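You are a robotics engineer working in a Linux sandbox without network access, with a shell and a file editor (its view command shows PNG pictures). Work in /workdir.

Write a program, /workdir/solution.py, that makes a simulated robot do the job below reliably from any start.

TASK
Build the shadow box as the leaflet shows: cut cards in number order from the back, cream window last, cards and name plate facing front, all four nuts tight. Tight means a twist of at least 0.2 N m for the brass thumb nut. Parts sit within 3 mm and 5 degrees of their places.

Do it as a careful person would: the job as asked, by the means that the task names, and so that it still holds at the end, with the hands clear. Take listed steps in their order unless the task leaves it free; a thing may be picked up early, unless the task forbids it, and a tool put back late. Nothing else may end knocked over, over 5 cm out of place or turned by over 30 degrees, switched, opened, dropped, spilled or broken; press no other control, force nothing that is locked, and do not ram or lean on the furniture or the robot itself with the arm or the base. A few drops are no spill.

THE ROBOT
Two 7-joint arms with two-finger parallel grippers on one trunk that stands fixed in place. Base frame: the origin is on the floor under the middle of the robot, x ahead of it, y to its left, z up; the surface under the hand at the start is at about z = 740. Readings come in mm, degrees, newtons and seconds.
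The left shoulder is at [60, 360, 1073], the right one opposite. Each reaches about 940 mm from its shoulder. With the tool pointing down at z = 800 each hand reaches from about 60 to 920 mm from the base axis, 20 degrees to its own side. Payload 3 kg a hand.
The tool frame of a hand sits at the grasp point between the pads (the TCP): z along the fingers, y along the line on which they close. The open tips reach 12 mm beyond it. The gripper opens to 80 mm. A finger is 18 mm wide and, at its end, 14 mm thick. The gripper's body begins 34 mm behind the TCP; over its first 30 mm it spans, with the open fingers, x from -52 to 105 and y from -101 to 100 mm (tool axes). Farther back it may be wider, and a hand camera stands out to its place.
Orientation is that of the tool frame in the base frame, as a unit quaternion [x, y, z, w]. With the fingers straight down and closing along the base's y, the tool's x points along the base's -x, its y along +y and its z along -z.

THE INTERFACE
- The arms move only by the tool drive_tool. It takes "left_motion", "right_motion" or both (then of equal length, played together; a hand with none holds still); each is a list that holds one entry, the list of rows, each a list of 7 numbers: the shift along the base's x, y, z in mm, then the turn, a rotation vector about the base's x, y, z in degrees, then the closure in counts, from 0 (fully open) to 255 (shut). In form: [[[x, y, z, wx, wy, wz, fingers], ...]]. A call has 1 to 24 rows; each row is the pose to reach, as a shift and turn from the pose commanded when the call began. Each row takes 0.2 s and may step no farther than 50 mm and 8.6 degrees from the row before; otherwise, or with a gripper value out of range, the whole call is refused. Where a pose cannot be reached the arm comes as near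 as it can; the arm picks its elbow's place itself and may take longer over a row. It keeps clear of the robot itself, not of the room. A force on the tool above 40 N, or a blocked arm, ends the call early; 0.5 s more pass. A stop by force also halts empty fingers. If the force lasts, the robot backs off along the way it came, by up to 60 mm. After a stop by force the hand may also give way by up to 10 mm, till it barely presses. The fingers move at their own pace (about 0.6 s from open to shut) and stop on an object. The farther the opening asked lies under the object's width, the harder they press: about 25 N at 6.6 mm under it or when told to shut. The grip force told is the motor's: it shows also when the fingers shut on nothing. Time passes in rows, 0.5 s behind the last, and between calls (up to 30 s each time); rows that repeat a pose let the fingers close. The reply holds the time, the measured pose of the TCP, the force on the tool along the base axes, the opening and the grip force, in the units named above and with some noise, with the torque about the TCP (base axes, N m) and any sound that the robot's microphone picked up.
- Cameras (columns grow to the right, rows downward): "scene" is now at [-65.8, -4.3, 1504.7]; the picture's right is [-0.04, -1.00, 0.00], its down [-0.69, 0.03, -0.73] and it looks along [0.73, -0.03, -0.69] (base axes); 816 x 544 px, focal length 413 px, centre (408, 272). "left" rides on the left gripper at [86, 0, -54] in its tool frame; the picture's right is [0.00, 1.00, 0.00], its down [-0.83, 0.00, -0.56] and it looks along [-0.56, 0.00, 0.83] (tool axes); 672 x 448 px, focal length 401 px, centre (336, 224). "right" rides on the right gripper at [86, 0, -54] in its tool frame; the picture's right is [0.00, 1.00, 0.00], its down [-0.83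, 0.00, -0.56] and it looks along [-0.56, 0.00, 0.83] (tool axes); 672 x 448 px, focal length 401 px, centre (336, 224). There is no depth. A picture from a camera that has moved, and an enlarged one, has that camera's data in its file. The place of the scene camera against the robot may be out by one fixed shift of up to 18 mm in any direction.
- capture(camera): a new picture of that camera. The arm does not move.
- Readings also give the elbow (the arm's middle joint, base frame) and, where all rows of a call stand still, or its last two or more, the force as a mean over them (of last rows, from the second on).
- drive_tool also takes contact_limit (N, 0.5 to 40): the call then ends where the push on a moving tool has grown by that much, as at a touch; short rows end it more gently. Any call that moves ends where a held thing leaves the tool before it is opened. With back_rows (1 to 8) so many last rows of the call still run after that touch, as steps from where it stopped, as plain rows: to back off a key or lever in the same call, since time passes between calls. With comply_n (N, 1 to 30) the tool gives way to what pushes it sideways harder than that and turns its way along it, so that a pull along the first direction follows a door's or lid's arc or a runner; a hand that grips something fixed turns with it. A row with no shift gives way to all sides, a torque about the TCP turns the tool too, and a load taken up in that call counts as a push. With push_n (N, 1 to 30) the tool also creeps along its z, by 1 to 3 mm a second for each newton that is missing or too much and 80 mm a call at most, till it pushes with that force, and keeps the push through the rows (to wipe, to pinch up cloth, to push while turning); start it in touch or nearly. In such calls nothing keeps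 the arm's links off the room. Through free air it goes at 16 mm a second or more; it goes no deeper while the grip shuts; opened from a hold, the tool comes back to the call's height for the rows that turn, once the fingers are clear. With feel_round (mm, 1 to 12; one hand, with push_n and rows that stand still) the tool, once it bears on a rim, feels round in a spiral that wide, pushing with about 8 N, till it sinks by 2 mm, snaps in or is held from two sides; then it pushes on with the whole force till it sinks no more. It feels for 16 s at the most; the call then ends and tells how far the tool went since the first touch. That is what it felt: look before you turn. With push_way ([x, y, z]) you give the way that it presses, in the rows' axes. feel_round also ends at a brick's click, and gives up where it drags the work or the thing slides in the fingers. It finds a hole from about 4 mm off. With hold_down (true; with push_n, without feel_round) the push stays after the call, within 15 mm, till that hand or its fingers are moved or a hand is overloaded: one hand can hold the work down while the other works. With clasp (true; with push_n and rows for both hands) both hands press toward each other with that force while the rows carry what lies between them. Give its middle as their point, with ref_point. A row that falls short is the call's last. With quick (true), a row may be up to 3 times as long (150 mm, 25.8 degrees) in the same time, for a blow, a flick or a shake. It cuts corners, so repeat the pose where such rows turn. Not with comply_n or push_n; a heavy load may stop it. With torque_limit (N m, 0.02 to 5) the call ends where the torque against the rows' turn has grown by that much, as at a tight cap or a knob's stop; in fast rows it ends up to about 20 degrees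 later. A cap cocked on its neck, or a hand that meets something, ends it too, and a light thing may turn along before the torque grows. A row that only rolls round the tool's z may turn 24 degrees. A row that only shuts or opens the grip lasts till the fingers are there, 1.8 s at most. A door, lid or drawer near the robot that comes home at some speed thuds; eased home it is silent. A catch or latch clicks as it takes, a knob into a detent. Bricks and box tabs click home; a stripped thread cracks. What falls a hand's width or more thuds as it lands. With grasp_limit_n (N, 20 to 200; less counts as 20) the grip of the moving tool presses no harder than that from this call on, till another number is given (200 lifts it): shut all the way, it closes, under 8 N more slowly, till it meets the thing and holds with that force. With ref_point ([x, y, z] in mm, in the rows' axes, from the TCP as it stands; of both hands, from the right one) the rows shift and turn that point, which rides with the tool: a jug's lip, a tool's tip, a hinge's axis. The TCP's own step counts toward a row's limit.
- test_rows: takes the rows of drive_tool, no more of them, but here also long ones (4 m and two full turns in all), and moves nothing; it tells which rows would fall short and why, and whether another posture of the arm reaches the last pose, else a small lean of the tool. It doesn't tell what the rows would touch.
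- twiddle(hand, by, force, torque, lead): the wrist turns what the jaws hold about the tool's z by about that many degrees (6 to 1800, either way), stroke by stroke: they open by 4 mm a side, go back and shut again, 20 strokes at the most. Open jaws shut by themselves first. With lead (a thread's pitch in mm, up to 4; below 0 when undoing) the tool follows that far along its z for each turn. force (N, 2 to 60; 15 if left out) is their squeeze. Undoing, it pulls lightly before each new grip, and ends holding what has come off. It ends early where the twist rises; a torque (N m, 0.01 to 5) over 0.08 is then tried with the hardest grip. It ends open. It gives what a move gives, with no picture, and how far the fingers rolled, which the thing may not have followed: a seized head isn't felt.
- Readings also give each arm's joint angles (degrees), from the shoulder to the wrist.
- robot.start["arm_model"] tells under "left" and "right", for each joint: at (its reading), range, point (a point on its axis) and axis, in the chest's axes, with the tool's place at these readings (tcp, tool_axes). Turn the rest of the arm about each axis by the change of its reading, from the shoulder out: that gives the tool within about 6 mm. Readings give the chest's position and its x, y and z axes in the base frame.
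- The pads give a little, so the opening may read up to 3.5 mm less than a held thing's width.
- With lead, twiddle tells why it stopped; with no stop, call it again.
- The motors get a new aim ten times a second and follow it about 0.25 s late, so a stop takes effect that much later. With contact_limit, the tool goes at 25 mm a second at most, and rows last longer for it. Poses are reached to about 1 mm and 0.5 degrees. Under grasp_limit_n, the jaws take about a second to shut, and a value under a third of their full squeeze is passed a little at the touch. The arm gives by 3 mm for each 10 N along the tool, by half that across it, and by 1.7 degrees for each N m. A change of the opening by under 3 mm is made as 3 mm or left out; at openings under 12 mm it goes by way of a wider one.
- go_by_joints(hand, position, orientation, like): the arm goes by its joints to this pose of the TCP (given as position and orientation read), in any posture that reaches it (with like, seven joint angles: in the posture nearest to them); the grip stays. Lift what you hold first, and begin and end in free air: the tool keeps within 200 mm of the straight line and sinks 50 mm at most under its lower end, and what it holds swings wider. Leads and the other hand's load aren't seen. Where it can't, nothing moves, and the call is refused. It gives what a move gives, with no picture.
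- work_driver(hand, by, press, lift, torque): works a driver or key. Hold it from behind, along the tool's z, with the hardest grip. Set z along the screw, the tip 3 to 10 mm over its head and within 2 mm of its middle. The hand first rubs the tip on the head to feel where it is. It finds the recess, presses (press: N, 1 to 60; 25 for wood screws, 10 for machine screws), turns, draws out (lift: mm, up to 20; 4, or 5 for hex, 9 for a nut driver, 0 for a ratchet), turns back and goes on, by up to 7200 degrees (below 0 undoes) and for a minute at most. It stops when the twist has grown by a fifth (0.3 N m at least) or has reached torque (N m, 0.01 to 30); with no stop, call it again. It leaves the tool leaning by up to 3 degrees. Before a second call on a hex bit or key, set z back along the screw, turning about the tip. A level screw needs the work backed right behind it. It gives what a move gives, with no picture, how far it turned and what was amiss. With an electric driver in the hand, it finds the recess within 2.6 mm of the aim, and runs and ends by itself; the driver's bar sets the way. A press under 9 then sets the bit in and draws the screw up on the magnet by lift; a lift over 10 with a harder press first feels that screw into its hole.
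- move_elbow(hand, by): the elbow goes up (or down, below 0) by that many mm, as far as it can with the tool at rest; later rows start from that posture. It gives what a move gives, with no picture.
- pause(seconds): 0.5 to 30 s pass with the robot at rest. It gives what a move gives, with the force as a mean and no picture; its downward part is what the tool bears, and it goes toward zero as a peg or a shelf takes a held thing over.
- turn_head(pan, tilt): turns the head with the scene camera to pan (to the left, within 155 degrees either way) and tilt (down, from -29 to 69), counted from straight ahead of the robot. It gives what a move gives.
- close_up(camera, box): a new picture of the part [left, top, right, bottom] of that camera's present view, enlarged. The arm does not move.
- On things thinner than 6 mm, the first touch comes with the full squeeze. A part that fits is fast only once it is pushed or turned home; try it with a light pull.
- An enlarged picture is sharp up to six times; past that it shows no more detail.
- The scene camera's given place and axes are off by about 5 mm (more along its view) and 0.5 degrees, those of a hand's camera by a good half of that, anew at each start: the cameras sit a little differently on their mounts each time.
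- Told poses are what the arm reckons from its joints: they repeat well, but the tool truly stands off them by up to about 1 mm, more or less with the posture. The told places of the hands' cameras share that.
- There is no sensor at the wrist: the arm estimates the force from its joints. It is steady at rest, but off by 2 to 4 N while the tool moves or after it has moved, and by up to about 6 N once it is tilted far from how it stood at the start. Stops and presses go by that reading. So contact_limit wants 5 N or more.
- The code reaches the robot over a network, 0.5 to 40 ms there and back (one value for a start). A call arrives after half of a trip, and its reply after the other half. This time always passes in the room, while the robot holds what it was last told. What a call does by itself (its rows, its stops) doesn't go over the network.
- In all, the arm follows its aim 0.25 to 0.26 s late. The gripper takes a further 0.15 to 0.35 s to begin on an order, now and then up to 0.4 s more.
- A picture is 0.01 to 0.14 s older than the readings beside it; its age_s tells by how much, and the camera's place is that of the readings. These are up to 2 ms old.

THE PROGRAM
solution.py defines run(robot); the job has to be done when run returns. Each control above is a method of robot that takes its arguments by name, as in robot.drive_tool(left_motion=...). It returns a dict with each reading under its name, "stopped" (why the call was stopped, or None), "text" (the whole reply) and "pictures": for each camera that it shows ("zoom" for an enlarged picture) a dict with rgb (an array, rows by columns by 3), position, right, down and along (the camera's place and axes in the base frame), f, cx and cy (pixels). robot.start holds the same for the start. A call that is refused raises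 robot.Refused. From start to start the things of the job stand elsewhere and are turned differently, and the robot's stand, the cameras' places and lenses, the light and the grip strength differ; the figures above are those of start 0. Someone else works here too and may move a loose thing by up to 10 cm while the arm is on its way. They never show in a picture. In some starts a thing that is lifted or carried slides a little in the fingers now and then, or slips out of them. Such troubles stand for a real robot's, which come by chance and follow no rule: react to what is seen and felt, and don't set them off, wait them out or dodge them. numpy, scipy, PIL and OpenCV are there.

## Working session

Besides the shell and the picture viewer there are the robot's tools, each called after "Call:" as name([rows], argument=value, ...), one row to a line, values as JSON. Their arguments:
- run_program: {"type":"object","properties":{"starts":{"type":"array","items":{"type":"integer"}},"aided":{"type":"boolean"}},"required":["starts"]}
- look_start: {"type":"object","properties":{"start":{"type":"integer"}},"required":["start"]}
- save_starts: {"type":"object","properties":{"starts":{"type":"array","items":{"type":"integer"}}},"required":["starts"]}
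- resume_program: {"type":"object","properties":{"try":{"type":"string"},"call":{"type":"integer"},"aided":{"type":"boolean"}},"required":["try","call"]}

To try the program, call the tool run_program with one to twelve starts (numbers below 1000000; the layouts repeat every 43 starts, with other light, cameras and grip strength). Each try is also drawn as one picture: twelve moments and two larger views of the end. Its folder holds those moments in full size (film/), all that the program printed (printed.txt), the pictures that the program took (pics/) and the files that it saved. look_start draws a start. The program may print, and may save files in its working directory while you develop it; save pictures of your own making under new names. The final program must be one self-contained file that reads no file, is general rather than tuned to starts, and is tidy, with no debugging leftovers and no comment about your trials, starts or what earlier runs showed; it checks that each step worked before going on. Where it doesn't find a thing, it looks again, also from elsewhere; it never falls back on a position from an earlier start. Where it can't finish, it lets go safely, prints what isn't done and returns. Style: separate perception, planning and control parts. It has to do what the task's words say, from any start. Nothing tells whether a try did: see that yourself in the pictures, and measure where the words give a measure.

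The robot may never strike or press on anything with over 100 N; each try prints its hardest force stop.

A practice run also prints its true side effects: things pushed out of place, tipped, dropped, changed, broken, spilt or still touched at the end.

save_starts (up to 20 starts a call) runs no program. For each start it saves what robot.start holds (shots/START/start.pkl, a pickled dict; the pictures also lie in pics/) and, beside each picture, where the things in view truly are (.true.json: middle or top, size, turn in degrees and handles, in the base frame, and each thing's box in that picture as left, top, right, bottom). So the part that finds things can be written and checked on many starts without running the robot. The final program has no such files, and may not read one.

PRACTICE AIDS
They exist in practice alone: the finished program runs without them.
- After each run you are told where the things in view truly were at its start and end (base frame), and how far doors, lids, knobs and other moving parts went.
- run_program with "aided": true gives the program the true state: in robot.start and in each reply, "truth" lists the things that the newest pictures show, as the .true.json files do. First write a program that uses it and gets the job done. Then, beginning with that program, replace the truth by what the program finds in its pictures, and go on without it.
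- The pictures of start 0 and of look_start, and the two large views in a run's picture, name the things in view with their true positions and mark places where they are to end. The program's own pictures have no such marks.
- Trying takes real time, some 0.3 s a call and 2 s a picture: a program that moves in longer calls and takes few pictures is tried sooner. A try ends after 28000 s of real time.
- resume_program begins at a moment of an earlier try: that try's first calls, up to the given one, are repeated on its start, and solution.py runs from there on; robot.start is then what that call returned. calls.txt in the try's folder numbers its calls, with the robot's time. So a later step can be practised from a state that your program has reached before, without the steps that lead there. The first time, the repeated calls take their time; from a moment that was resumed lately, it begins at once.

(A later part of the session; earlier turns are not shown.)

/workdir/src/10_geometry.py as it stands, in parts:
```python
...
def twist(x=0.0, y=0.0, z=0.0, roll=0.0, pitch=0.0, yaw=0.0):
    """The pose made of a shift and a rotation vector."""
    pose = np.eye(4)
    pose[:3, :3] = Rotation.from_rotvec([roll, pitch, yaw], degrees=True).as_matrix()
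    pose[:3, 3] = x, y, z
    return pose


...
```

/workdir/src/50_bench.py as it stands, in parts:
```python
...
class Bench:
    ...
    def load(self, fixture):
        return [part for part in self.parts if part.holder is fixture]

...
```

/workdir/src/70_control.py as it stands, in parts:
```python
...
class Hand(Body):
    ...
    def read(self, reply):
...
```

```bash
cd /workdir && cat > t_tw.py <<'E'
import pickle,numpy as np
np.set_printoptions(suppress=True,linewidth=220,precision=2)
for s in (130,151,165,0):
    out=pickle.load(open(f'runs/052_start{s}/twist.pkl','rb'))
    idx=[i for i,o in enumerate(out) if o[0]=='grip']+[len(out)]
    for a,b in zip(idx,idx[1:]):
        o=out[a:b]; y0=o[0][2]
        print('==',s,'grip',o[0][1])
        print(' cinch (rel. base)',np.array([c[1]+(c[2]-y0) for c in o if c[0]=='cinch']).round(1))
        st=[x for x in o if x[0]=='step']; yb=[x[1] for x in o if x[0]=='yaw'][0]-y0
        runs=[]
        for x in st:
            if not runs or runs[-1][0][1]!=x[1]: runs.append([])
            runs[-1].append(x)
        for r in runs:
            print('  ',r[0][1],'ang',np.array([x[2]+yb for x in r]).round(1)); print('      mom',np.array([np.mean(x[3]) for x in r]))
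E
python3 t_tw.py
```

```text
== 130 grip 45.4
 cinch (rel. base) [4.2 5.2 6.1]
   -3 ang [  5.8   5.3   4.7   2.1   1.5   1.2   0.9   0.6   0.5   0.3   0.   -0.5  -3.3  -6.   -9.4 -12.1 -15.2 -18.3 -21.  -24.5]
      mom [-0.2  -0.26 -0.29 -0.33 -0.2  -0.14 -0.08 -0.14  0.07 -0.12 -0.01 -0.14 -0.06  0.    0.07  0.05 -0.14  0.12  0.02  0.02]
   3 ang [-21.9 -19.2 -16.9 -14.3 -12.1  -9.9  -7.7  -5.7  -4.2  -2.3  -0.6  -0.2   0.1   0.2   0.3   0.3   0.4   0.5]
      mom [0.2  0.28 0.26 0.24 0.27 0.24 0.17 0.27 0.27 0.34 0.17 0.34 0.21 0.38 0.26 0.21 0.16 0.14]
   -3 ang [  0.   -1.7  -4.6  -7.4 -10.6 -13.7 -16.7 -19.7 -22.7 -25.7 -28.8 -32.  -35.  -38.3 -41.1 -43.9]
      mom [-0.33 -0.16 -0.09 -0.07 -0.04  0.04  0.08 -0.    0.05  0.04  0.29  0.16  0.22  0.13  0.14  0.11]
   3 ang [-41.5 -38.4 -35.4 -32.7 -29.6 -26.9 -23.9 -20.9 -18.9 -16.2 -13.8 -11.3  -9.1  -7.1  -4.9  -2.8]
      mom [ 0.01  0.09 -0.01  0.15  0.    0.07  0.23  0.23 -0.01  0.25  0.27  0.1   0.26  0.27  0.25  0.36]
   -3 ang [ -3.   -3.6  -5.9  -8.8 -12.1 -15.1 -17.8 -20.7 -23.8 -27.2 -30.  -32.9 -36.1 -39.2 -42.2 -45.1]
      mom [-0.02 -0.04 -0.1  -0.08 -0.03  0.03  0.1   0.21  0.11  0.1   0.03 -0.04  0.07  0.07  0.07  0.08]
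   3 ang [-42.  -39.1 -36.1 -33.5 -30.6 -27.6 -24.7 -21.8 -19.1 -16.4 -14.1 -11.3  -9.   -7.1  -5.   -2.8]
      mom [ 0.03  0.12 -0.04  0.17  0.23  0.22  0.18  0.24  0.22  0.26  0.36  0.17  0.23  0.28  0.43  0.24]
== 130 grip 44.8
 cinch (rel. base) [2.1 2.4 3.2]
   -3 ang [  3.    2.7   2.3   1.6   0.5  -2.2  -2.6  -3.   -3.3  -3.4  -3.5  -3.8  -4.1  -4.6  -7.5 -10.4 -13.3 -16.5 -19.4 -22.3]
      mom [-0.02 -0.18 -0.07 -0.2  -0.36 -0.15 -0.15 -0.12 -0.04  0.07 -0.02 -0.12  0.   -0.12 -0.2  -0.14  0.04 -0.01 -0.01  0.06]
   3 ang [-21.  -18.3 -16.3 -14.  -11.9 -10.   -8.   -6.2  -5.2  -3.8  -3.5  -3.2  -3.2  -3.1  -3.1  -2.9  -2.6  -2.4]
      mom [0.32 0.21 0.26 0.24 0.14 0.26 0.26 0.3  0.41 0.41 0.22 0.3  0.22 0.24 0.11 0.16 0.32 0.16]
   -3 ang [ -2.5  -2.9  -3.4  -6.   -9.2 -11.9 -15.  -17.9 -20.8 -23.9 -27.1 -30.2 -33.3 -36.  -39.2 -42.2]
      mom [-0.14 -0.22 -0.2  -0.34 -0.46 -0.3  -0.2  -0.13  0.    0.04  0.1   0.1   0.15  0.06  0.05  0.02]
   3 ang [-39.4 -36.7 -33.5 -30.8 -28.  -25.2 -22.5 -20.  -17.8 -15.6 -14.1 -11.3  -9.   -7.1  -6.8  -6.6]
      mom [ 0.05  0.01 -0.05 -0.04 -0.06 -0.01  0.    0.18  0.22  0.18  0.26  0.32  0.38  0.32  0.11  0.27]
   -3 ang [ -6.8  -6.9  -7.2  -8.  -11.  -13.9 -16.9 -19.7 -22.7 -25.8 -28.7 -31.7 -34.9 -37.7 -40.7 -44. ]
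      mom [ 0.05 -0.04  0.07 -0.1  -0.19 -0.11 -0.18 -0.13  0.06  0.1   0.07  0.07  0.01  0.04  0.07 -0.03]
   3 ang [-40.8 -38.2 -35.1 -32.2 -29.3 -26.4 -23.6 -20.7 -18.2 -15.7 -13.5 -11.3  -9.1  -7.   -5.4  -5.2]
      mom [ 0.04 -0.04  0.01  0.17  0.07  0.23  0.25  0.22  0.23  0.31  0.21  0.43  0.43  0.42  0.16  0.26]
== 151 grip 21.0
 cinch (rel. base) [ 1.8  4.5  6.5  6.7  7.1  7.7  7.9  8.   8.2  8.7  9.7  9.9 10.4 10.8 11.3 11.3 11.4 11.4 11.5 11.7 12.  12.4]
   -3 ang [12.4 12.3 12.2 11.9 11.6 11.4 11.3 11.1 11.  11.  10.9 10.8 10.6 10.4 10.2 10.  10.   9.9  9.7  9.4]
      mom [-0.22 -0.12 -0.14 -0.23 -0.21 -0.21 -0.18 -0.08 -0.26 -0.06 -0.08 -0.23 -0.26 -0.28 -0.17 -0.16 -0.15 -0.11 -0.32 -0.24]
   3 ang [ 9.5  9.6  9.7  9.7  9.7  9.8  9.7  9.7  9.9 10.  10.1 10.2 10.2 10.1 10.2 10.2 10.3 10.4]
      mom [-0.09  0.02 -0.08  0.11 -0.07 -0.07 -0.09  0.12  0.09 -0.01  0.05 -0.14 -0.01 -0.04 -0.08 -0.01  0.02  0.15]
== 151 grip 20.4
 cinch (rel. base) [-0.4  1.6  1.8  3.6  5.3  5.9  6.1  6.8  7.3  8.3  8.5  8.6  9.2  9.5 11.1 11.1 11.4 11.8 12.1 12.3 12.4 13.3]
   -3 ang [13.3 13.3 13.2 13.  12.7 12.6 12.4 12.3 12.2 12.1 11.9 11.6 11.4 11.2 11.  10.8 10.7 10.7 10.5 10.3]
      mom [-0.1  -0.15 -0.34 -0.3  -0.18 -0.05 -0.11 -0.17 -0.14 -0.23 -0.29 -0.13 -0.1  -0.17 -0.23 -0.22 -0.15 -0.12 -0.18 -0.25]
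   3 ang [10.4 10.6 10.6 10.7 10.8 10.7 10.8 10.7 10.8 10.9 11.  11.  11.  11.  11.  11.  11.1 11.3]
      mom [-0.03  0.08  0.08  0.06  0.01 -0.05 -0.1   0.05 -0.11  0.03  0.1  -0.05 -0.03 -0.13 -0.07 -0.    0.1   0.12]
== 165 grip 30.6
 cinch (rel. base) [3.5 3.8 4.4 4.7 5.2 7.1 7.3 7.8]
   -3 ang [7.5 7.1 7.  6.7 6.5 6.4 6.3 6.  5.6 5.2 4.9 4.7 4.6 4.4 4.4 4.2 4.  3.7 3.5 3.2]
      mom [-0.09 -0.26 -0.03 -0.15 -0.29  0.08 -0.19 -0.25 -0.03 -0.32 -0.15  0.05 -0.12 -0.   -0.03 -0.15 -0.03 -0.14 -0.1  -0.23]
   3 ang [3.3 3.2 3.3 3.4 3.7 4.  4.1 4.2 4.2 4.2 4.2 4.3 4.4 4.6 4.8 4.7 4.8 4.8]
      mom [ 0.16  0.11 -0.01  0.18 -0.    0.25  0.25  0.08  0.08  0.15  0.06  0.02  0.25  0.21  0.1  -0.04 -0.04  0.02]
== 165 grip 30.5
 cinch (rel. base) [0.7 1.1 2.1 2.3 2.6 3.2 3.5 4.3]
   -3 ang [ 4.1  3.8  3.3  3.   2.8  2.7  2.6  2.6  2.5  2.2  1.7  1.5  1.3  1.2  1.1  0.9  0.6  0.2 -1.8 -4.8]
      mom [-0.16 -0.19 -0.21  0.14  0.02  0.04  0.06 -0.14 -0.09 -0.21  0.03 -0.15 -0.07 -0.12  0.04 -0.01  0.02 -0.12 -0.03 -0.26]
   3 ang [-4.7 -4.6 -4.3 -3.9 -3.7 -3.7 -3.6 -3.6 -3.4 -3.2 -2.9 -2.5 -2.5 -2.4 -2.4 -2.4 -2.4 -2.3]
      mom [ 0.19  0.18  0.42  0.13  0.23  0.01  0.01  0.32  0.3   0.19  0.33  0.2   0.21  0.11 -0.1   0.07  0.15  0.22]
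== 0 grip 25.3
 cinch (rel. base) [ 2.3  2.4  2.9  4.1  4.3  4.8  5.6  6.1  7.   7.7  7.7  7.9  8.1  8.2  8.4  8.5  9.2  9.3  9.8 10.8 11.4 11.5]
   -3 ang [11.4 11.3 10.9 10.7 10.4 10.3 10.2 10.1 10.1  9.9  9.8  9.6  9.4  9.2  9.   9.   8.9  8.6  8.4  8. ]
      mom [-0.18 -0.28 -0.31 -0.28 -0.17 -0.23 -0.1  -0.21 -0.04 -0.1  -0.15 -0.12 -0.13 -0.06 -0.14 -0.14 -0.06 -0.14 -0.27 -0.26]
   3 ang [8.  8.  8.1 8.2 8.2 8.3 8.4 8.4 8.5 8.6 8.6 8.8 8.9 8.9 8.9 8.9 8.9 9. ]
      mom [ 0.01  0.07  0.06 -0.03 -0.04 -0.06 -0.12 -0.05 -0.05 -0.03  0.   -0.03  0.03 -0.03 -0.04 -0.1   0.01 -0.07]
== 0 grip 24.8
 cinch (rel. base) [ 3.1  3.8  4.9  5.3  7.   7.5  7.8  8.4  8.7  9.   9.6 10.  10.6 11.5 11.6 12.3 12.4 12.6 13.2 13.3 13.4 13.9]
   -3 ang [13.6 13.3 13.  12.8 12.5 12.5 12.4 12.4 12.2 11.9 11.7 11.6 11.4 11.3 11.2 11.  10.7 10.3 10.1  9.9]
      mom [-0.39 -0.35 -0.4  -0.44 -0.23 -0.25 -0.08 -0.09 -0.17 -0.16 -0.17 -0.15 -0.17 -0.12 -0.16 -0.17 -0.17 -0.32 -0.15 -0.22]
   3 ang [ 9.8  9.8  9.9  9.9 10.  10.1 10.2 10.2 10.2 10.2 10.4 10.4 10.5 10.7 10.7 10.7 10.8 10.8]
      mom [ 0.07  0.01  0.06  0.04  0.06  0.04 -0.03 -0.14 -0.14 -0.07 -0.09 -0.07 -0.07 -0.03 -0.07 -0.04 -0.11 -0.19]
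```

```bash
cd /workdir && python3 - <<'E'
import glob,re
import numpy as np
rows=[]
for f in sorted(glob.glob('runs/0[3-5]*/printed.txt')):
    L=open(f).read().split('\n')
    for i,l in enumerate(L):
        if 'cinch at' in l:
            for j in range(i+1,min(i+6,len(L))):
                if 'cinch' in L[j]: break
                m=re.match(r'\s+(nut \d) ([\d.]+) \[(.*)\]',L[j])
                if m: rows.append((f[5:-12],m[1],float(m[2]),[float(x) for x in m[3].split()][:3],L[i+1][-45:])); break
for r in rows: print(*r)
E
cd runs/050_start201229; grep -n -E "twiddle" calls.txt | cut -d: -f2 | tr '\n' ';'; ls pics | grep png | awk -F_ '$1>470' | tr '\n' ' '
```

```text
034_start18 nut 1 0.97 [0.54, -0.24, 0.12]  sway [ 0.13  0.03 -0.15] [ 0.17 -0.17 -0.26]
034_start18 nut 2 0.96 [-0.8, -0.29, 0.19] t'] sway [0.14 0.03 0.24] [-0.08 -0.28 -0.13]
034_start18 nut 3 0.98 [0.07, -0.04, 0.4]  sway [-0.03  0.   -0.12] [-0.38 -0.4  -0.06]
034_start18 nut 4 0.97 [-0.39, 0.01, 0.09]  sway [ 0.   -0.04 -0.08] [-0.21 -0.08  0.1 ]
034_start24 nut 1 0.97 [-0.54, 0.34, 0.46]  sway [-0.07 -0.11  0.04] [-0.16 -0.94  0.49]
034_start24 nut 2 0.89 [-1.9, -0.68, -0.67]  sway [-0.13 -0.14  0.11] [-0.14  0.04  1.51]
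034_start24 nut 3 0.58 [-0.32, 0.13, -4.52]  sway [-0.08 -0.11  0.38] [ 0.37 -0.5  -0.28]
034_start24 nut 4 0.44 [0.94, 0.84, 0.0]  sway [-0.19  0.22  0.27] [-0.29  0.4   0.22]
041_start4 nut 1 0.95 [-0.01, 0.17, 0.2] -90.1   -0.09] moved [-0.18 -0.85 -0.22] 0.5s
041_start4 nut 2 0.95 [-0.39, -0.09, 0.24] -92.26  -2.03] moved [ 3.1   0.89 -1.94] 0.8s
041_start4 nut 3 0.97 [0.2, 0.31, 0.07] -92.27  -2.37] moved [ 0.09 -1.13 -0.31] 0.7s
041_start4 nut 4 0.97 [0.58, 0.44, -0.18] -93.02  -2.91] moved [ 0.33 -1.61 -0.67] 0.7s
041_start53 nut 1 0.96 [0.03, -0.35, 0.07] -41.37  -0.07] moved [-0.24 -0.97 -0.03] 0.6s
041_start53 nut 2 0.96 [0.18, -0.1, -0.17] -41.99  -0.15] moved [ 0.81 -1.41  0.  ] 0.8s
041_start53 nut 3 0.93 [-0.17, 0.21, -0.06] -42.3   -0.08] moved [ 0.4  -0.42  0.11] 0.7s
041_start53 nut 4 0.91 [0.22, 0.08, 0.09] -42.97  -0.39] moved [-0.55 -1.22 -0.27] 0.7s
388 600.0 s twiddle;390 665.5 s twiddle;392 712.3 s twiddle;427 821.3 s twiddle;429 890.2 s twiddle;431 917.3 s twiddle;481 1053.8 s twiddle;483 1122.5 s twiddle;485 1160.5 s twiddle;520 1271.2 s twiddle;522 1339.7 s twiddle;524 1376.3 s twiddle;495_zoom.png 496_right.png 498_zoom.png 499_right.png 504_zoom.png 506_right.png 508_right.png 510_right.png 513_zoom.png 514_right.png 523_zoom.png 524_right.png 551_zoom.png 552_right.png 555_zoom.png 556_right.png 565_zoom.png 566_right.png 593_zoom.png 594_right.png 595_zoom.png 597_zoom.png 598_zoom.png 
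```

```bash
cd /workdir; ls; ls src; wc -l src/*; grep -n "TWIST\|cinch" -r src | head -50; diff -r src src_old3 && echo same
```

```text
__pycache__
build.py
d1.py
d2.py
d3.py
d4.py
d5.py
d6.py
d7.py
d8.py
d9.py
dev.py
dims.py
dims2.py
dims3.py
e1.py
e2.py
e3.py
e4.py
e5.py
e6.py
e7.py
e8.py
e9.py
ed.py
full.py
geo.py
harness.py
kin.py
knurl.py
knurl_dev.py
lib0.py
lib1.py
lint.py
mont.py
off.py
p1.py
p2.py
p3.py
p4.py
pics
quick.py
runs
shots
solution.py
src
src_old1
src_old2
src_old3
start0
t1.py
t2.py
t3.py
t4.py
t_a.py
t_b.py
t_bot.py
t_c.py
t_c31.py
t_cal.py
t_cal2.py
t_col.py
t_disc.py
t_dv.py
t_el.py
t_find.py
t_fing.py
t_h0.py
t_h1.py
t_h2.py
t_h3.py
t_h4.py
t_h5.py
t_h6.py
t_h7.py
t_m.py
t_np.py
t_sl.py
t_sv.py
t_sv2.py
t_tr.py
t_tray.py
t_tw.py
t_y.py
tab.py
00_head.py
10_geometry.py
20_parts.py
30_fitting.py
40_finding.py
50_bench.py
60_planning.py
70_control.py
80_job.py
   15 src/00_head.py
  147 src/10_geometry.py
  165 src/20_parts.py
  220 src/30_fitting.py
  137 src/40_finding.py
  306 src/50_bench.py
  333 src/60_planning.py
  195 src/70_control.py
  453 src/80_job.py
 1971 total
src/70_control.py:161:    def cinch(self, hand, opening):
src/70_control.py:174:                          torque=SEATED_TWIST)
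src/80_job.py:373:        strokes, roll, start = cinch_strokes(hand.squeeze), hand.roll, hand.pose
src/80_job.py:386:            arms.cinch(hand, step.opening)
src/60_planning.py:15:SEATED_TWIST, AIMED_TWIST = 0.13, 0.26
src/60_planning.py:16:TWIST_PER_SQUEEZE, TWIST_PER_STROKE = 0.0082, 0.008
src/60_planning.py:258:def cinch_strokes(squeeze):
src/60_planning.py:259:    """How many cinching strokes lift a nut from what a grip of that force gives to tight."""
src/60_planning.py:260:    return max(2, math.ceil((AIMED_TWIST - TWIST_PER_SQUEEZE * squeeze) / TWIST_PER_STROKE))
same
```

```bash
cd /workdir; cat src/60_planning.py
```

```text
# ======================================================================================
# Planning: grasps, reach and the way of the base
# ======================================================================================

DOWN = twist(pitch=180)
WRIST_BACK, WRIST_OFFSET, ARM_LENGTH = 207.0, 88.0, 710.0
CLEAR_Z = TABLE_Z + ROD_TOP + 22.0
HAND_CLEAR_Z = CLEAR_Z + 25.0
LOOK_HEIGHT = 45.0
FINGER_THICKNESS = 14.0
THREAD_PITCH = 1.0
THREAD_LENGTH = 6.0

# Twists on a nut, in N m.
SEATED_TWIST, AIMED_TWIST = 0.13, 0.26
TWIST_PER_SQUEEZE, TWIST_PER_STROKE = 0.0082, 0.008


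def tool(x=0.0, y=0.0, z=0.0, yaw=0.0, lean=0.0):
    """Fingers down; at yaw 0 the camera faces the robot, and `lean` tips the wrist that way."""
    return twist(x, y, z, yaw=yaw) @ twist(pitch=-lean) @ DOWN


def stretch(hand, pose):
    """The distance from shoulder to wrist that a pose needs."""
    way = apply(pose, (0, 0, -WRIST_BACK)) - hand.shoulder
    along = way @ pose[:3, 2]
    return math.hypot(along, norm(way - along * pose[:3, 2]) - WRIST_OFFSET)


def reachable(hand, *poses):
    return all(stretch(hand, pose) <= ARM_LENGTH for pose in poses)


def clearance(pose, opening, points):
    """How far the nearest of the points is from the gripper in this pose."""
    local = apply(inv(pose), points)
    return min(np.maximum(low - local, local - high).max(axis=1).min()
               for _, (low, high) in gripper_shape(opening).blocks)


@dataclass
class Step:
    """How one part gets from where it is kept to its seat on the base."""

    part: Thing
    seat: np.ndarray
    grasps: list        # (hand, the hand's pose on the part), the best first
    opening: float      # of the fingers round the part
    width: float        # of the part between the pads
    entry: float        # height over the seat at which the part engages
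    leads: list         # the points of the part that engage
    play: tuple         # how far the part may be off in the fingers
    retreat: tuple = (-40.0, 0.0)
    variants: tuple = (np.eye(4),)      # changes of the grasps, to try on a part that lies loose
    standoff = 0.0      # how far in front of its seat the part comes down
    low_elbow = False
    stiff = False       # may be pressed and wiggled into its seat
    threaded = False
    seating_force = 10.0
    slack = 2.0         # how far short of its way's end a part may stop
    tolerance = 1.6     # height over the seat that still counts as home
    look_back = 0.0     # how far in front of the part the hand's camera looks at it

    def __post_init__(self):
        self.hand = self.grasps[0][0]

    def gate(self, pose):
        """Where the part passes on its way out of storage: above everything, nearer the robot."""
        holder, seat, _ = self.part.store
        strayed = gap(pose, holder.pose @ seat)[0] > 50
        return raised(upright(pose) @ twist(*(0, 0) if strayed else self.retreat), CLEAR_Z)

    def stance(self, pose):
        """How the fingers take the part: with its tilt if it lies loose, and otherwise upright."""
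        return pose if self.part.holder is TABLE else upright(pose)

    def pick_poses(self, pose, grasp):
        level = self.stance(pose)
        return [level @ grasp, level @ twist(-self.look_back, 0, LOOK_HEIGHT) @ grasp,
                self.gate(pose) @ grasp]

    def place_poses(self, base, grasp):
        seat = base @ self.seat
        return [seat @ grasp, raised(shifted(seat, z=self.entry + 10), CLEAR_Z) @ grasp]

    def room(self, bench, pose):
        """The gripper's clearance on its way down to a pose; 2 mm count as plenty."""
        points = bench.outline(*bench.others(self.part))
        points = points[points[:, 2] > self.part.pose[2, 3] + 1]
        return min(2, *[clearance(shifted(pose, z=z), self.opening, points) for z in (0, 50, 100)])

    def choose_grasp(self, bench):
        """The best grasp that reaches both the part and its seat, or None."""
        grasps = self.grasps
        if self.part.holder is TABLE:
            grasps = [(hand, change @ grasp) for change in self.variants for hand, grasp in grasps]
            rooms = np.array([self.room(bench, self.centred(grasp)) for _, grasp in grasps])
            grasps = [grasps[i] for i in np.argsort(-rooms, kind="stable") if rooms[i] > -3]
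        for hand, grasp in grasps:
            if reachable(hand, *self.pick_poses(self.part.pose, grasp),
                         *self.place_poses(bench.base.pose, grasp)):
                return hand, grasp
        return None

    def deliverable(self, bench):
        """Whether the part is in the fingers and its seat within their reach."""
        return self.part.holder is self.hand and reachable(
            self.hand, *self.place_poses(bench.base.pose, inv(self.part.relative)))

    def target(self, bench):
        """The pose that the part is to end in."""
        return bench.base.pose @ self.seat

    def holds(self, opening):
        return self.width - 4 < opening < self.width + 2

    def neighbours(self, bench):
        """The parts that the fingers have to get past."""
        return []

    def centred(self, grasp):
        """The grasp on the part as it leans, but with the hand turned for its stance."""
        pose = self.stance(self.part.pose) @ grasp
        pose[:3, 3] = (self.part.pose @ grasp)[:3, 3]
        return pose

    def approach(self, bench, grasp):
        """The pose in which the open fingers come down on the part."""
        return self.centred(grasp)

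    def nudge(self, bench, grasp, room):
        return None

    def in_place(self):
        """Whether the part stands straight, with the points that engage where they belong."""
        miss = apply(self.part.relative, self.leads) - apply(self.seat, self.leads)
        return (norm(miss[:, :2], axis=1).max() < 2.5 and miss[:, 2].max() < self.tolerance
                and gap(self.part.relative, self.seat)[1] < 4)

    def way_in(self, target):
        """The part's poses from just over its seat's mouth until it is engaged, and then home."""
        return [shifted(target, z=self.entry + 3), shifted(target, z=self.entry - 5), target]


class RodStep(Step):
    """A part that slides down the rods."""

    stiff = True


class NameStep(Step):
    """The hand leans back from the box, which the wrist allows only with the elbow low."""

    stiff = True
    standoff = 30.0
    low_elbow = True
    tolerance = 2.4


class NutStep(Step):
    threaded = True
    seating_force = 5.0
    slack = 3.5
    tolerance = 0.9

    def choose_grasp(self, bench):
        """A nut is round, so it counts as turned the way that leaves the gripper most room."""
        nut, (_, grasp) = self.part, self.grasps[0]
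        poses = [twist(*nut.pose[:3, 3], yaw=yaw) for yaw in sorted(range(-75, 91, 15), key=abs)]
        best = max(poses, key=lambda pose: self.room(bench, pose @ grasp))
        nut.put(nut.holder, inv(nut.holder.pose) @ best, nut.play)
        return super().choose_grasp(bench)

    def way_in(self, target):
        heights = self.entry + 3, self.entry + 1, THREAD_LENGTH - 2
        return [shifted(target, z=height) for height in heights]


class CardStep(Step):
    tolerance = 2.0
    look_back = 28.0

    def target(self, bench):
        """Midway between the sides, which have some play on their rods."""
        pose = super().target(bench)
        grooves = [apply(inv(pose) @ side.pose, (0, -9, SIDE_HEIGHT)) for side in bench.sides]
        return pose @ twist(y=np.mean(grooves, axis=0)[1])

    def neighbours(self, bench):
        return [card for card in bench.cards if card is not self.part
                and card.holder is self.part.holder and gap(card.pose, self.part.pose)[0] < 30]

    def tops_beside(self, bench, pose):
        """Where other cards' tops cross the fingers' closing line, measured from this card."""
        points = apply(inv(pose), bench.outline(self.part, *self.neighbours(bench)))
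        points = points[len(self.part.shape.points):]
        return points[(np.abs(points[:, 0]) < 12) & (points[:, 2] < 12), 1]

    def approach(self, bench, grasp):
        """Midway between this card's tab and the tops in line with it."""
        pose = self.centred(grasp)
        tops = self.tops_beside(bench, pose)
        play, outside = (self.opening - self.width) / 2, self.opening / 2 + FINGER_THICKNESS
        low = max([-play, *tops[tops < 0] + outside])
        high = min([play, *tops[tops > 0] - outside])
        return pose @ twist(y=(low + high) / 2)

    def nudge(self, bench, grasp, room):
        """A fingertip's stroke that tips the nearest card away, if it leaves less than `room`."""
        pose = self.centred(grasp)
        nearest = min(self.tops_beside(bench, pose), key=abs, default=np.inf)
        if abs(nearest) - self.width / 2 - FINGER_THICKNESS >= room:
            return None
        away = math.copysign(1, nearest)
        start = pose @ twist(y=nearest - away * (self.opening + FINGER_THICKNESS) / 2, z=-9)
        return start, twist(y=9 * away)

    def way_in(self, target):
        """One corner goes in first and is set deep into its groove, which frees the other."""
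        corner = twist(y=CARD_EDGE)
        stages = [(-4, -2, 2.5), (3, -2, 2.5), (3, 1, 2.5), (11, 1, 2.5), (15, 0, 0),
                  (self.entry, 0, 0)]
        return [target @ corner @ twist(0, shift, self.entry - depth, roll=-tilt) @ inv(corner)
                for depth, shift, tilt in stages]


def plan_steps(bench, left, right):
    """The leaflet's steps, in its order."""
    steps = []
    shifts = [twist(x, 0, z) for z in (0, 6) for x in sorted(range(-45, 46, 15), key=abs)]
    turns = [twist(yaw=yaw) for yaw in sorted(range(-60, 151, 30), key=abs)]
    for side, seat, hands in zip(bench.sides, BOX_SIDES, ((left, right), (right, left))):
        grasps = [(hand, tool(0, SIDE_MIDDLE, SIDE_HEIGHT - 8, heading(seat), lean))
                  for lean in (0, 6) for hand in hands]
        steps.append(RodStep(side, seat, grasps, 44, 24, ROD_TOP - BASE_TOP,
                             [(62, 0, 0), (-62, 0, 0)], (3, 0.5, 3, 0.4, 2, 0.4),
                             (-50 * seat[0, 0], 0), shifts))
    for card, seat, (_, tab, _) in zip(bench.cards, BOX_CARDS, CARDS):
        grasps = [(left, tool(0, tab or 0, CARD_SHOULDER + 14, -90))]
        steps.append(CardStep(card, seat, grasps, 12.5, CARD_THICKNESS, SIDE_HEIGHT,
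                              [(0, CARD_EDGE, 0), (0, -CARD_EDGE, 0)], (0.6, 4, 4, 2.5, 0.5, 0.5),
                              (0, 40)))
    grasps = [(right, tool(-7.5, 0, NAME_HEIGHT + 3, 0, 24))]
    steps.append(NameStep(bench.name_plate, BOX_NAME, grasps, 80, 70, BASE_TOP - BOX_NAME[2, 3],
                          [(0, 35, 0), (0, -35, 0)], (1, 0.5, 1, 0.5, 0.8, 0.8)))
    grasps = [(right, tool(0, 0, KNOB_TOP - 4, 0, lean)) for lean in (0, 6, 12, 18)]
    steps.append(RodStep(bench.top_plate, BOX_PLATE, grasps, 40, 22, ROD_TOP - BOX_PLATE[2, 3],
                         [(x, y, 0) for x, y in RODS], (1.5, 0.5, 1.5, 0.4, 1.5, 1),
                         variants=turns))
    for nut, seat in zip(bench.nuts, BOX_NUTS):
        grasps = [(right, tool(0, 0, NUT_HEIGHT + 2.5, 90))]
        steps.append(NutStep(nut, seat, grasps, 38, 25, ROD_TOP - seat[2, 3], [(0, 0, 0)],
                             (0.5, 2, 1.5, 2, 0.3, 0.01), (0, 0)))
    return steps


def cinch_strokes(squeeze):
    """How many cinching strokes lift a nut from what a grip of that force gives to tight."""
    return max(2, math.ceil((AIMED_TWIST - TWIST_PER_SQUEEZE * squeeze) / TWIST_PER_STROKE))


def towing_distance(rack, steps):
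    """How far the rack has to come forward for every card in it to be within reach."""
    for distance in range(0, 150, 5):
        shift = rack.pose @ twist(-distance) @ inv(rack.pose)
        if all(reachable(hand, *step.pick_poses(shift @ step.part.pose, grasp))
               for step in steps if step.part.holder is rack and step.part.name in CARD_NAMES
               for hand, grasp in step.grasps):
            break
    return distance


# The open fingers in the rack's empty pocket, to pull it, and before its front, to push it.
RACK_PULL = tool(-18.5, -117.3, 28.7, 90, 25)
RACK_PUSH = tool(-149.0, -22.0, 27.0, 0, 24)
RACK_PLAY = 6.0


def gap_mouth(bench):
    """The middle between the front corners of the rack and of the tray, which face each other."""
    corners = np.array([apply(bench.rack.pose, (-133, -137, 0)),
                        apply(bench.tray.pose, (-180, 109, 0))])
    return corners[:, 0].min(), corners[:, 1].mean()


def work_place(bench, steps):
    """Where the base is built up: facing the robot, in the gap, as far out as the hands reach."""
    front, middle = gap_mouth(bench)
    towing = towing_distance(bench.rack, steps)
    x = min(front - (towing + 85 if towing else 45), 560)
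    while x > 440 and not all(
            any(reachable(hand, *step.place_poses(twist(x + 8, middle, TABLE_Z), grasp))
                for hand, grasp in step.grasps) for step in steps):
        x -= 10
    return twist(x, middle, TABLE_Z)


def base_route(bench, goal):
    """Poses that take the base out of the gap, turn it where there is room, and end at `goal`."""
    pose, stops = bench.base.pose, []
    yaw = heading(pose)
    if abs(yaw) > 25:
        front, middle = gap_mouth(bench)
        turning_place = twist(min(front - 100, goal[0, 3]), middle, TABLE_Z)
        if gap(upright(pose), turning_place)[0] > 25:
            yaw = 90 * round(yaw / 90)
            stops.append(turning_place @ twist(yaw=yaw))
        stops += [turning_place @ twist(yaw=yaw * share) for share in (0.5, 0)]
    route = []
    for stop in stops + [goal]:
        distance, angle = gap(pose, stop)
        route += between(pose, stop, count=max(1, math.ceil(distance / 14), math.ceil(angle / 4)))
        pose = stop
    return route


def rod_grasps(left, right, route, loaded):
    """The two hands' poses on the base that carry it farthest, and how many poses that is."""
    best = {}, 0
    height = ROD_TOP + 2 if loaded else ROD_TOP - 10
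    for rods in itertools.permutations(np.array(RODS), 2):
        yaw = math.degrees(math.atan2(*(rods[0] - rods[1])[::-1]))
        grasps = {left: tool(*rods[0], height, yaw - 180, 15),
                  right: tool(*rods[1], height, yaw, 15)}
        count = len(list(itertools.takewhile(
            lambda pose: (pose @ grasps[left] - pose @ grasps[right])[1, 3] > 110
            and all(reachable(hand, pose @ grasp) for hand, grasp in grasps.items()), route)))
        if count > best[1]:
            best = grasps, count
    return best
```

```bash
cd /workdir; cat src/80_job.py
```

```text
# ======================================================================================
# The job
# ======================================================================================

HEAD_AIMS = [(-8, 43), (-20, 40), (5, 46)]
ATTEMPTS = 6


class Builder:
    def __init__(self, robot):
        self.arms = Arms(robot)
        self.head_aims = itertools.cycle(HEAD_AIMS)
        self.start_afresh()
        self.to_do = [step.part.name for step in self.steps] + ["clearing up and the last check"]

    def start_afresh(self):
        self.cameras = Cameras(self.arms)
        self.bench = Bench()
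        self.steps = plan_steps(self.bench, *self.arms.hands)
        self.rack_place = self.work_place = None
        self.towed = False

    # ---- The whole job -------------------------------------------------------------

    def build(self):
        self.persist(self.survey)
        self.persist(self.bring_base)
        for step in self.steps:
            self.persist(self.install, step)
            self.to_do.pop(0)
        self.persist(self.return_rack)
        self.persist(self.inspect)

    def persist(self, action, *arguments):
        for attempt in range(1, ATTEMPTS + 1):
            try:
                return action(*arguments)
            except Setback as setback:
                if attempt == ATTEMPTS:
                    raise
                print(f"Trying again: {setback}.")
                self.back_off()

    def back_off(self):
        """Lifts the hands straight up; fingers that hold nothing open first."""
        arms = self.arms
        self.bench.predict()
        for hand in arms.hands:
            step = next((step for step in self.steps if step.part.holder is hand), None)
            if step and step.holds(hand.opening):
                height = hand.aim[2, 3] + CLEAR_Z - step.part.pose[2, 3]
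            else:
                if step:
                    step.part.lose(step.part.pose)
                height = HAND_CLEAR_Z
                if hand.closure == SHUT:
                    arms.grip({hand: min(hand.opening + 10, FULL_OPENING)})
            arms.follow({hand: between(hand.aim, raised(hand.aim, height), SLOW)})

    def park(self, *hands):
        for hand in hands:
            home = tool(380, 500 * hand.outward, 1000)
            if gap(hand.aim, home)[0] > 5:
                self.arms.travel(hand, HAND_CLEAR_Z, home)
                self.arms.unwind(hand)

    def make_way_for(self, hand):
        self.park(*[other for other in self.arms.hands if other is not hand])

    # ---- Looking -------------------------------------------------------------------

    def look_round(self, hand, spot, yaws):
        """Pictures of a spot on the table from above, from several sides."""
        views = []
        for yaw in yaws:
            centre = twist(min(spot[0], 660), spot[1], 1000, yaw=-yaw * hand.outward)
            self.arms.move(hand, centre @ tool(-60))
            views.append(self.cameras.capture(hand))
        self.park(hand)
        return views

    def survey(self):
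        """Finds the kit and lines the three cameras up with the arms."""
        self.start_afresh()
        arms, bench, cameras = self.arms, self.bench, self.cameras
        arms.grip({hand: FULL_OPENING for hand in arms.hands})
        self.park(*arms.hands)
        head_views = bench.discover(cameras, cameras.overview(*next(self.head_aims)))
        if head_views is None:
            raise Setback("the kit is not all in the head camera's view")
        hand_views, pads = [], []
        for hand, spot in ((arms.left, apply(bench.rack.pose, (-60, -90, 0))),
                           (arms.right, apply(bench.tray.pose, (-100, 60, 0)))):
            hand_views += self.look_round(hand, spot, (-70, 0, 80, 160))
            pads += cameras.sight_pads(hand, hand_views[-4:])
        if bench.calibrate(head_views, hand_views, pads) < SEEN:
            raise Setback("the cameras do not agree on where the kit is")
        views = head_views + hand_views
        for part, share in zip(bench.parts, bench.measure(bench.parts, views)):
            if share < WELL_SEEN:
                share = bench.search_loose(part, views, part.pose[:3, 3], share)
            if share < SEEN:
                raise Setback(f"the {part.name} is not to be seen")
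        self.rack_place, self.work_place = bench.rack.pose, work_place(bench, self.steps)

    def find(self, fixture, views=()):
        """Brings a fixture's pose up to date, and searches for it if it has been moved."""
        bench = self.bench

        def seen_near(reach, turn):
            points = bench.outline(fixture, *bench.load(fixture))
            view = self.cameras.zoom(points, 0.5 * reach + 5)
            return bench.track(fixture, [view], reach, turn) >= SEEN

        if views and bench.track(fixture, views) >= SEEN or seen_near(9, 3):
            return
        self.park(*[hand for hand in self.arms.hands if not bench.load(hand)])
        if not (seen_near(9, 3) or seen_near(120, 40)):
            raise Setback(f"the {fixture.name} is not to be seen")
        raise Setback(f"the {fixture.name} had to be searched for")

    def sight(self, step, hand, things, margin=12.0):
        """Measures a part and the things round it, from the hand and from the head."""
        bench = self.bench
        bench.predict()
        views = [self.cameras.zoom(bench.outline(step.part), margin), self.cameras.capture(hand)]
        self.find(next(thing for thing in things if thing in bench.fixtures), views)
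        return bench.measure([step.part] + things, views)[0] >= SEEN

    def references(self):
        return [self.bench.base] + [side for side in self.bench.sides
                                    if side.holder is self.bench.base]

    def search(self, step):
        """Looks for a lost part where it was last, where it was kept and at its seat."""
        bench, part = self.bench, step.part
        self.park(*self.arms.hands)
        last, (holder, seat, _) = part.pose, part.store
        tried = []
        for pose in (last, holder.pose @ seat, step.target(bench)):
            spot = np.r_[pose[:2, 3], TABLE_Z + 50]
            if all(norm(spot - other) > 80 for other in tried):
                tried.append(spot)
                views = [self.cameras.zoom([spot], 80)]
                views += self.look_round(step.hand, spot, (-50, 20, 90))
                part.lost = bench.search(part, views, spot, step.seat, step.entry) < WELL_SEEN
                if not part.lost:
                    return
        part.lose(last)
        raise Setback(f"the {part.name} is nowhere that the fingers could take it from")

    # ---- Moving the base and the rack ----------------------------------------------

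    def bring_base(self):
        """Drags the base by two of its rods to where both hands reach all of it."""
        arms, bench = self.arms, self.bench
        for _ in range(6):
            self.find(bench.base)
            distance, angle = gap(bench.base.pose, self.work_place)
            if distance < 10 and angle < 3:
                return
            route = [bench.base.pose] + base_route(bench, self.work_place)
            grasps, count = rod_grasps(*arms.hands, route, bool(bench.load(bench.base)))
            if count < 2:
                raise Setback("the base's rods are out of reach")
            self.drag_base(grasps, route[:count])
        raise Setback("the base does not get to the work place")

    def base_astray(self):
        """Whether the base has been moved off the work place while its rods can still be held."""
        base = self.bench.base
        distance, angle = gap(base.pose, self.work_place)
        return (distance > 35 or angle > 12) and self.bench.top_plate.holder is not base

    def drag_base(self, grasps, route):
        arms, base = self.arms, self.bench.base
        for hand in grasps:
            arms.set_opening(hand, 40)
        arms.move_both({hand: shifted(base.pose @ grasp, z=70) for hand, grasp in grasps.items()})
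        self.find(base, [self.cameras.capture(hand) for hand in grasps])
        if gap(base.pose, route[0])[0] > 4:
            return
        arms.move_both({hand: base.pose @ grasp for hand, grasp in grasps.items()}, SLOW)
        arms.grip({hand: 0 for hand in grasps})
        if all(2 < hand.opening < 8 for hand in grasps):
            arms.follow({hand: [pose @ grasp for pose in route] for hand, grasp in grasps.items()})
            self.bench.place(base, arms.left.pose @ inv(grasps[arms.left]))
        arms.grip({hand: 40 for hand in grasps})
        arms.move_both({hand: shifted(hand.aim, z=100) for hand in grasps})

    def shove_rack(self, hands, grasp, goal, slack):
        """Sets the open fingers against the rack and slides it to `goal`."""
        arms, bench, rack = self.arms, self.bench, self.bench.rack
        start, end = rack.pose, goal @ twist(slack) @ grasp
        hands = [hand for hand in hands if reachable(hand, shifted(start @ grasp, z=140), end)]
        if not hands:
            raise Setback("the rack is out of reach")
        hand = hands[0]
        self.make_way_for(hand)
        arms.set_opening(hand, FULL_OPENING)
        arms.travel(hand, HAND_CLEAR_Z, shifted(start @ grasp, z=140))
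        self.find(rack, [self.cameras.capture(hand)])
        if gap(rack.pose, start)[0] > 4:
            raise Setback("the rack has moved")
        arms.move(hand, shifted(rack.pose @ grasp, z=25), step=SLOW)
        if arms.feel(hand, [rack.pose @ grasp], 10) > 3:
            raise Setback("the fingers met something at the rack")
        arms.follow({hand: between(hand.aim, end, 3.0)}, lag=9.0)
        bench.place(rack, on_table(hand.pose @ inv(grasp) @ twist(-slack)))
        arms.move(hand, rack.pose @ twist(0.5 * slack) @ grasp)
        arms.move(hand, shifted(hand.aim, z=140), step=SLOW)
        self.park(hand)
        self.find(rack)

    def tow_rack(self):
        """Pulls the rack forward by its empty pocket, until all its cards are within reach."""
        arms, rack = self.arms, self.bench.rack
        distance = towing_distance(rack, self.steps)
        if distance:
            goal = twist(*apply(rack.pose, (-distance - 18, 0, 0)), yaw=2)
            self.shove_rack((arms.right, arms.left), RACK_PULL, goal, -RACK_PLAY)

    def return_rack(self):
        rack = self.bench.rack
        self.find(rack)
        if self.towed and gap(rack.pose, self.rack_place)[0] > 15:
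            self.shove_rack(self.arms.hands, RACK_PUSH, self.rack_place, RACK_PLAY)
            if gap(rack.pose, self.rack_place)[0] > 25:
                raise Setback("the rack is not back in its place")

    # ---- One part ------------------------------------------------------------------

    def install(self, step):
        """Takes a part into its seat, from wherever earlier attempts have left it."""
        part = step.part
        if self.base_astray() and not step.deliverable(self.bench):
            self.put_back(step)
            self.park(*self.arms.hands)
            self.bring_base()
        if part.lost:
            self.search(step)
        on_base = part.holder is self.bench.base
        if on_base and step.threaded:
            self.reach_for(step)
        elif on_base and step.in_place():
            return
        else:
            if part.holder is not step.hand:
                self.lift(step, self.reach_for(step))
            self.aim(step)
            self.insert(step)
        if step.threaded:
            self.screw_down(step)
        self.let_go(step)
        if step.low_elbow:
            self.arms.move(step.hand, raised(step.hand.aim, HAND_CLEAR_Z), step=SLOW)
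            self.arms.set_elbow(step.hand, HIGH_ELBOW)

    def reach_for(self, step):
        """Brings the open fingers round a part, by feel all the way if it lies loose.

        Gives the grasp.
        """
        arms, bench, part = self.arms, self.bench, step.part
        if step.choose_grasp(bench) is None and part in bench.cards:
            self.towed = True
            self.tow_rack()
        choice = step.choose_grasp(bench)
        if choice is None:
            raise Setback(f"the fingers cannot get at the {part.name}")
        step.hand, grasp = hand, _ = choice
        self.make_way_for(hand)
        arms.set_opening(hand, step.opening)
        _, look, gate = step.pick_poses(part.pose, grasp)
        above = shifted(gate, z=HAND_CLEAR_Z - gate[2, 3])
        fixture, loose = part.holder, part.holder is TABLE
        if loose:
            fixture = min(bench.fixtures, key=lambda near: gap(near.pose, part.pose)[0])
            arms.travel(hand, HAND_CLEAR_Z, above)
            if arms.feel(hand, [look], 8) > 2:
                raise Setback(f"the hand met something over the {part.name}")
        else:
            arms.travel(hand, HAND_CLEAR_Z, above, look)
        if not self.sight(step, hand, [fixture] + step.neighbours(bench)):
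            part.lost = True
            raise Setback(f"the {part.name} is not in its place")
        if self.make_room(step, grasp, 2.5):
            raise Setback(f"another card leaned against the {part.name}")
        approach = step.approach(bench, grasp)
        if not loose:
            arms.move(hand, shifted(approach, z=22), step=SLOW)
        if arms.feel(hand, [approach], 8) > 2:
            self.make_room(step, grasp, 8.0)
            raise Setback(f"the fingers met something at the {part.name}")
        return grasp

    def make_room(self, step, grasp, room):
        """Tips a card that leans into the fingers' way aside; tells whether there was one."""
        arms, hand = self.arms, step.hand
        stroke = step.nudge(self.bench, grasp, room)
        if stroke:
            start, shift = stroke
            arms.move(hand, raised(hand.aim, start[2, 3] + 10), shifted(start, z=10), step=SLOW)
            arms.feel(hand, [start], 5)
            arms.follow({hand: between(hand.aim, hand.aim @ shift, 3.0)}, push_n=5)
            hand.aim = hand.pose
        return bool(stroke)

    def lift(self, step, grasp):
        arms, part, hand = self.arms, step.part, step.hand
        level, _, gate = step.pick_poses(part.pose, grasp)
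        arms.set_opening(hand, 0)
        arms.move(hand, step.centred(grasp))
        arms.grip({hand: 0})
        if not step.holds(hand.opening):
            arms.grip({hand: step.opening})
            raise Setback(f"the fingers missed the {part.name}")
        if part.holder is self.bench.base:
            gate = shifted(level, z=step.entry + 24)
        part.put(hand, inv(grasp), step.play)
        arms.move(hand, level, shifted(level, z=3), shifted(level, z=24), step=8)
        arms.move(hand, gate)

    def aim(self, step):
        """Holds the part over its seat, and measures both in the same pictures."""
        arms, bench, part, hand = self.arms, self.bench, step.part, step.hand
        hover = shifted(step.target(bench), z=step.entry + 10)
        way_in = raised(hover @ twist(-step.standoff), CLEAR_Z)
        poses = [pose @ inv(part.relative) for pose in (way_in, hover)]
        if step.low_elbow:
            arms.travel(hand, 0, poses.pop(0))
            arms.set_elbow(hand, LOW_ELBOW)
            arms.move(hand, poses[0], step=SLOW)
        arms.travel(hand, 0, *poses)
        if not step.holds(hand.opening):
            raise Setback(f"the {part.name} has left the fingers")
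        bench.predict()
        leads = apply(step.target(bench), step.leads)
        points = np.vstack([bench.outline(part), leads + (0, 0, step.entry - 15)])
        views = [self.cameras.zoom(points), self.cameras.capture(hand)]
        self.find(bench.base, views)
        if bench.measure([part] + self.references(), views)[0] < SEEN:
            raise Setback(f"the {part.name} is not to be seen in the fingers")

    def insert(self, step):
        """Lowers the part into its seat; a nut, onto the start of its thread."""
        arms, part, hand = self.arms, step.part, step.hand
        target = step.target(self.bench)
        path = step.way_in(target)
        arms.move(hand, path[0] @ inv(part.relative), step=SLOW)
        part.predict()
        miss = (apply(path[0], step.leads) - apply(part.pose, step.leads)).mean(axis=0)
        path = [shifted(pose, *np.round(miss[:2])) @ inv(part.relative) for pose in path]
        left = arms.feel(hand, path[:-1], 7)
        if left < 2 or step.stiff:
            left = arms.feel(hand, path[-1:], step.seating_force)
        for _ in range(3):
            if left < 1.5 or not step.stiff:
                break
            arms.feel_round(hand)
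            left = arms.feel(hand, [shifted(hand.aim, z=path[-1][2, 3] - hand.aim[2, 3])], 10)
        if hand.pose[2, 3] - path[-1][2, 3] > step.slack:
            raise Setback(f"the {part.name} does not go in")

    def screw_down(self, step):
        """Runs the nut between the fingers down its rod until it bites, and tightens it."""
        arms, part, hand, base = self.arms, step.part, step.hand, self.bench.base
        arms.grip({hand: 0})
        if not step.holds(hand.opening):
            raise Setback(f"the fingers missed the {part.name}")
        part.predict()
        part.put(base, inv(base.pose) @ part.pose, JUST_PLACED)
        strokes, roll, start = cinch_strokes(hand.squeeze), hand.roll, hand.pose
        lowest = (step.target(self.bench) @ step.grasps[0][1])[2, 3]
        turn = 360 * (part.relative[2, 3] - step.seat[2, 3]) / THREAD_PITCH
        seated = False
        for _ in range(8):
            rolled, stopped = arms.twiddle(hand, max(turn, 0) + 400, step.opening)
            turn -= rolled
            level = lowest + max(turn, 0) / 360 * THREAD_PITCH
            arms.move(hand, shifted(hand.aim, z=level - hand.aim[2, 3]))
            seated = stopped and turn < 360
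            if seated or turn < -1000:
                break
        for _ in range(strokes if seated else 0):
            arms.cinch(hand, step.opening)
        arms.roll(hand, roll - hand.roll)
        self.bench.place(base, shifted(base.pose, *(hand.pose - start)[:2, 3]))
        if not seated:
            raise Setback(f"the {part.name} does not get tight")

    def let_go(self, step):
        """Opens the fingers, rises and checks that the part sits in its place."""
        arms, bench, part, hand = self.arms, self.bench, step.part, step.hand
        arms.grip({hand: step.opening})
        part.put(bench.base, step.seat, JUST_PLACED)
        arms.move(hand, shifted(hand.aim, z=LOOK_HEIGHT), step=SLOW)
        others = [thing for thing in self.references() if thing is not part]
        if not self.sight(step, hand, others, margin=4):
            part.lost = True
            raise Setback(f"the {part.name} is not in its seat")
        if not step.in_place():
            raise Setback(f"the {part.name} is not home")
        part.put(bench.base, part.relative, SEATED)

    def put_back(self, step):
        """Sets a part down where it was kept, if it is in the fingers."""
        arms, part, hand = self.arms, step.part, step.hand
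        if part.holder is not hand:
            return
        holder, seat, _ = part.store
        place = upright(holder.pose @ seat)
        poses = [pose @ inv(part.relative)
                 for pose in (step.gate(place), shifted(place, z=24), place)]
        arms.travel(hand, 0, *poses[:2])
        arms.feel(hand, poses[2:], 6)
        arms.grip({hand: step.opening})
        part.put(*part.store)
        arms.move(hand, shifted(hand.aim, z=LOOK_HEIGHT), step=SLOW)

    # ---- The end -------------------------------------------------------------------

    def inspect(self):
        """Takes the hands away and checks the parts that show in the finished box."""
        bench = self.bench
        self.park(*self.arms.hands)
        self.find(bench.base)
        outer = bench.sides + [bench.name_plate, bench.top_plate] + bench.nuts
        view = self.cameras.zoom(bench.outline(bench.base, *outer))
        bench.measure([bench.base] + outer, [view])
        for step in self.steps:
            if step.part in outer and not step.in_place():
                raise Setback(f"the {step.part.name} is not in its place")

    def give_up(self):
        """Sets what is held down where it was kept, and takes the hands away."""
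        self.back_off()
        for step in self.steps:
            self.put_back(step)
        self.park(*self.arms.hands)


def run(robot):
    builder = Builder(robot)
    try:
        builder.build()
        print("The shadow box is built.")
    except Exception as reason:
        print(f"Stopped: {reason}. Not done: {', '.join(builder.to_do)}.")
        try:
            builder.give_up()
        except Setback as setback:
            print(f"The hands could not be taken away: {setback}.")
```

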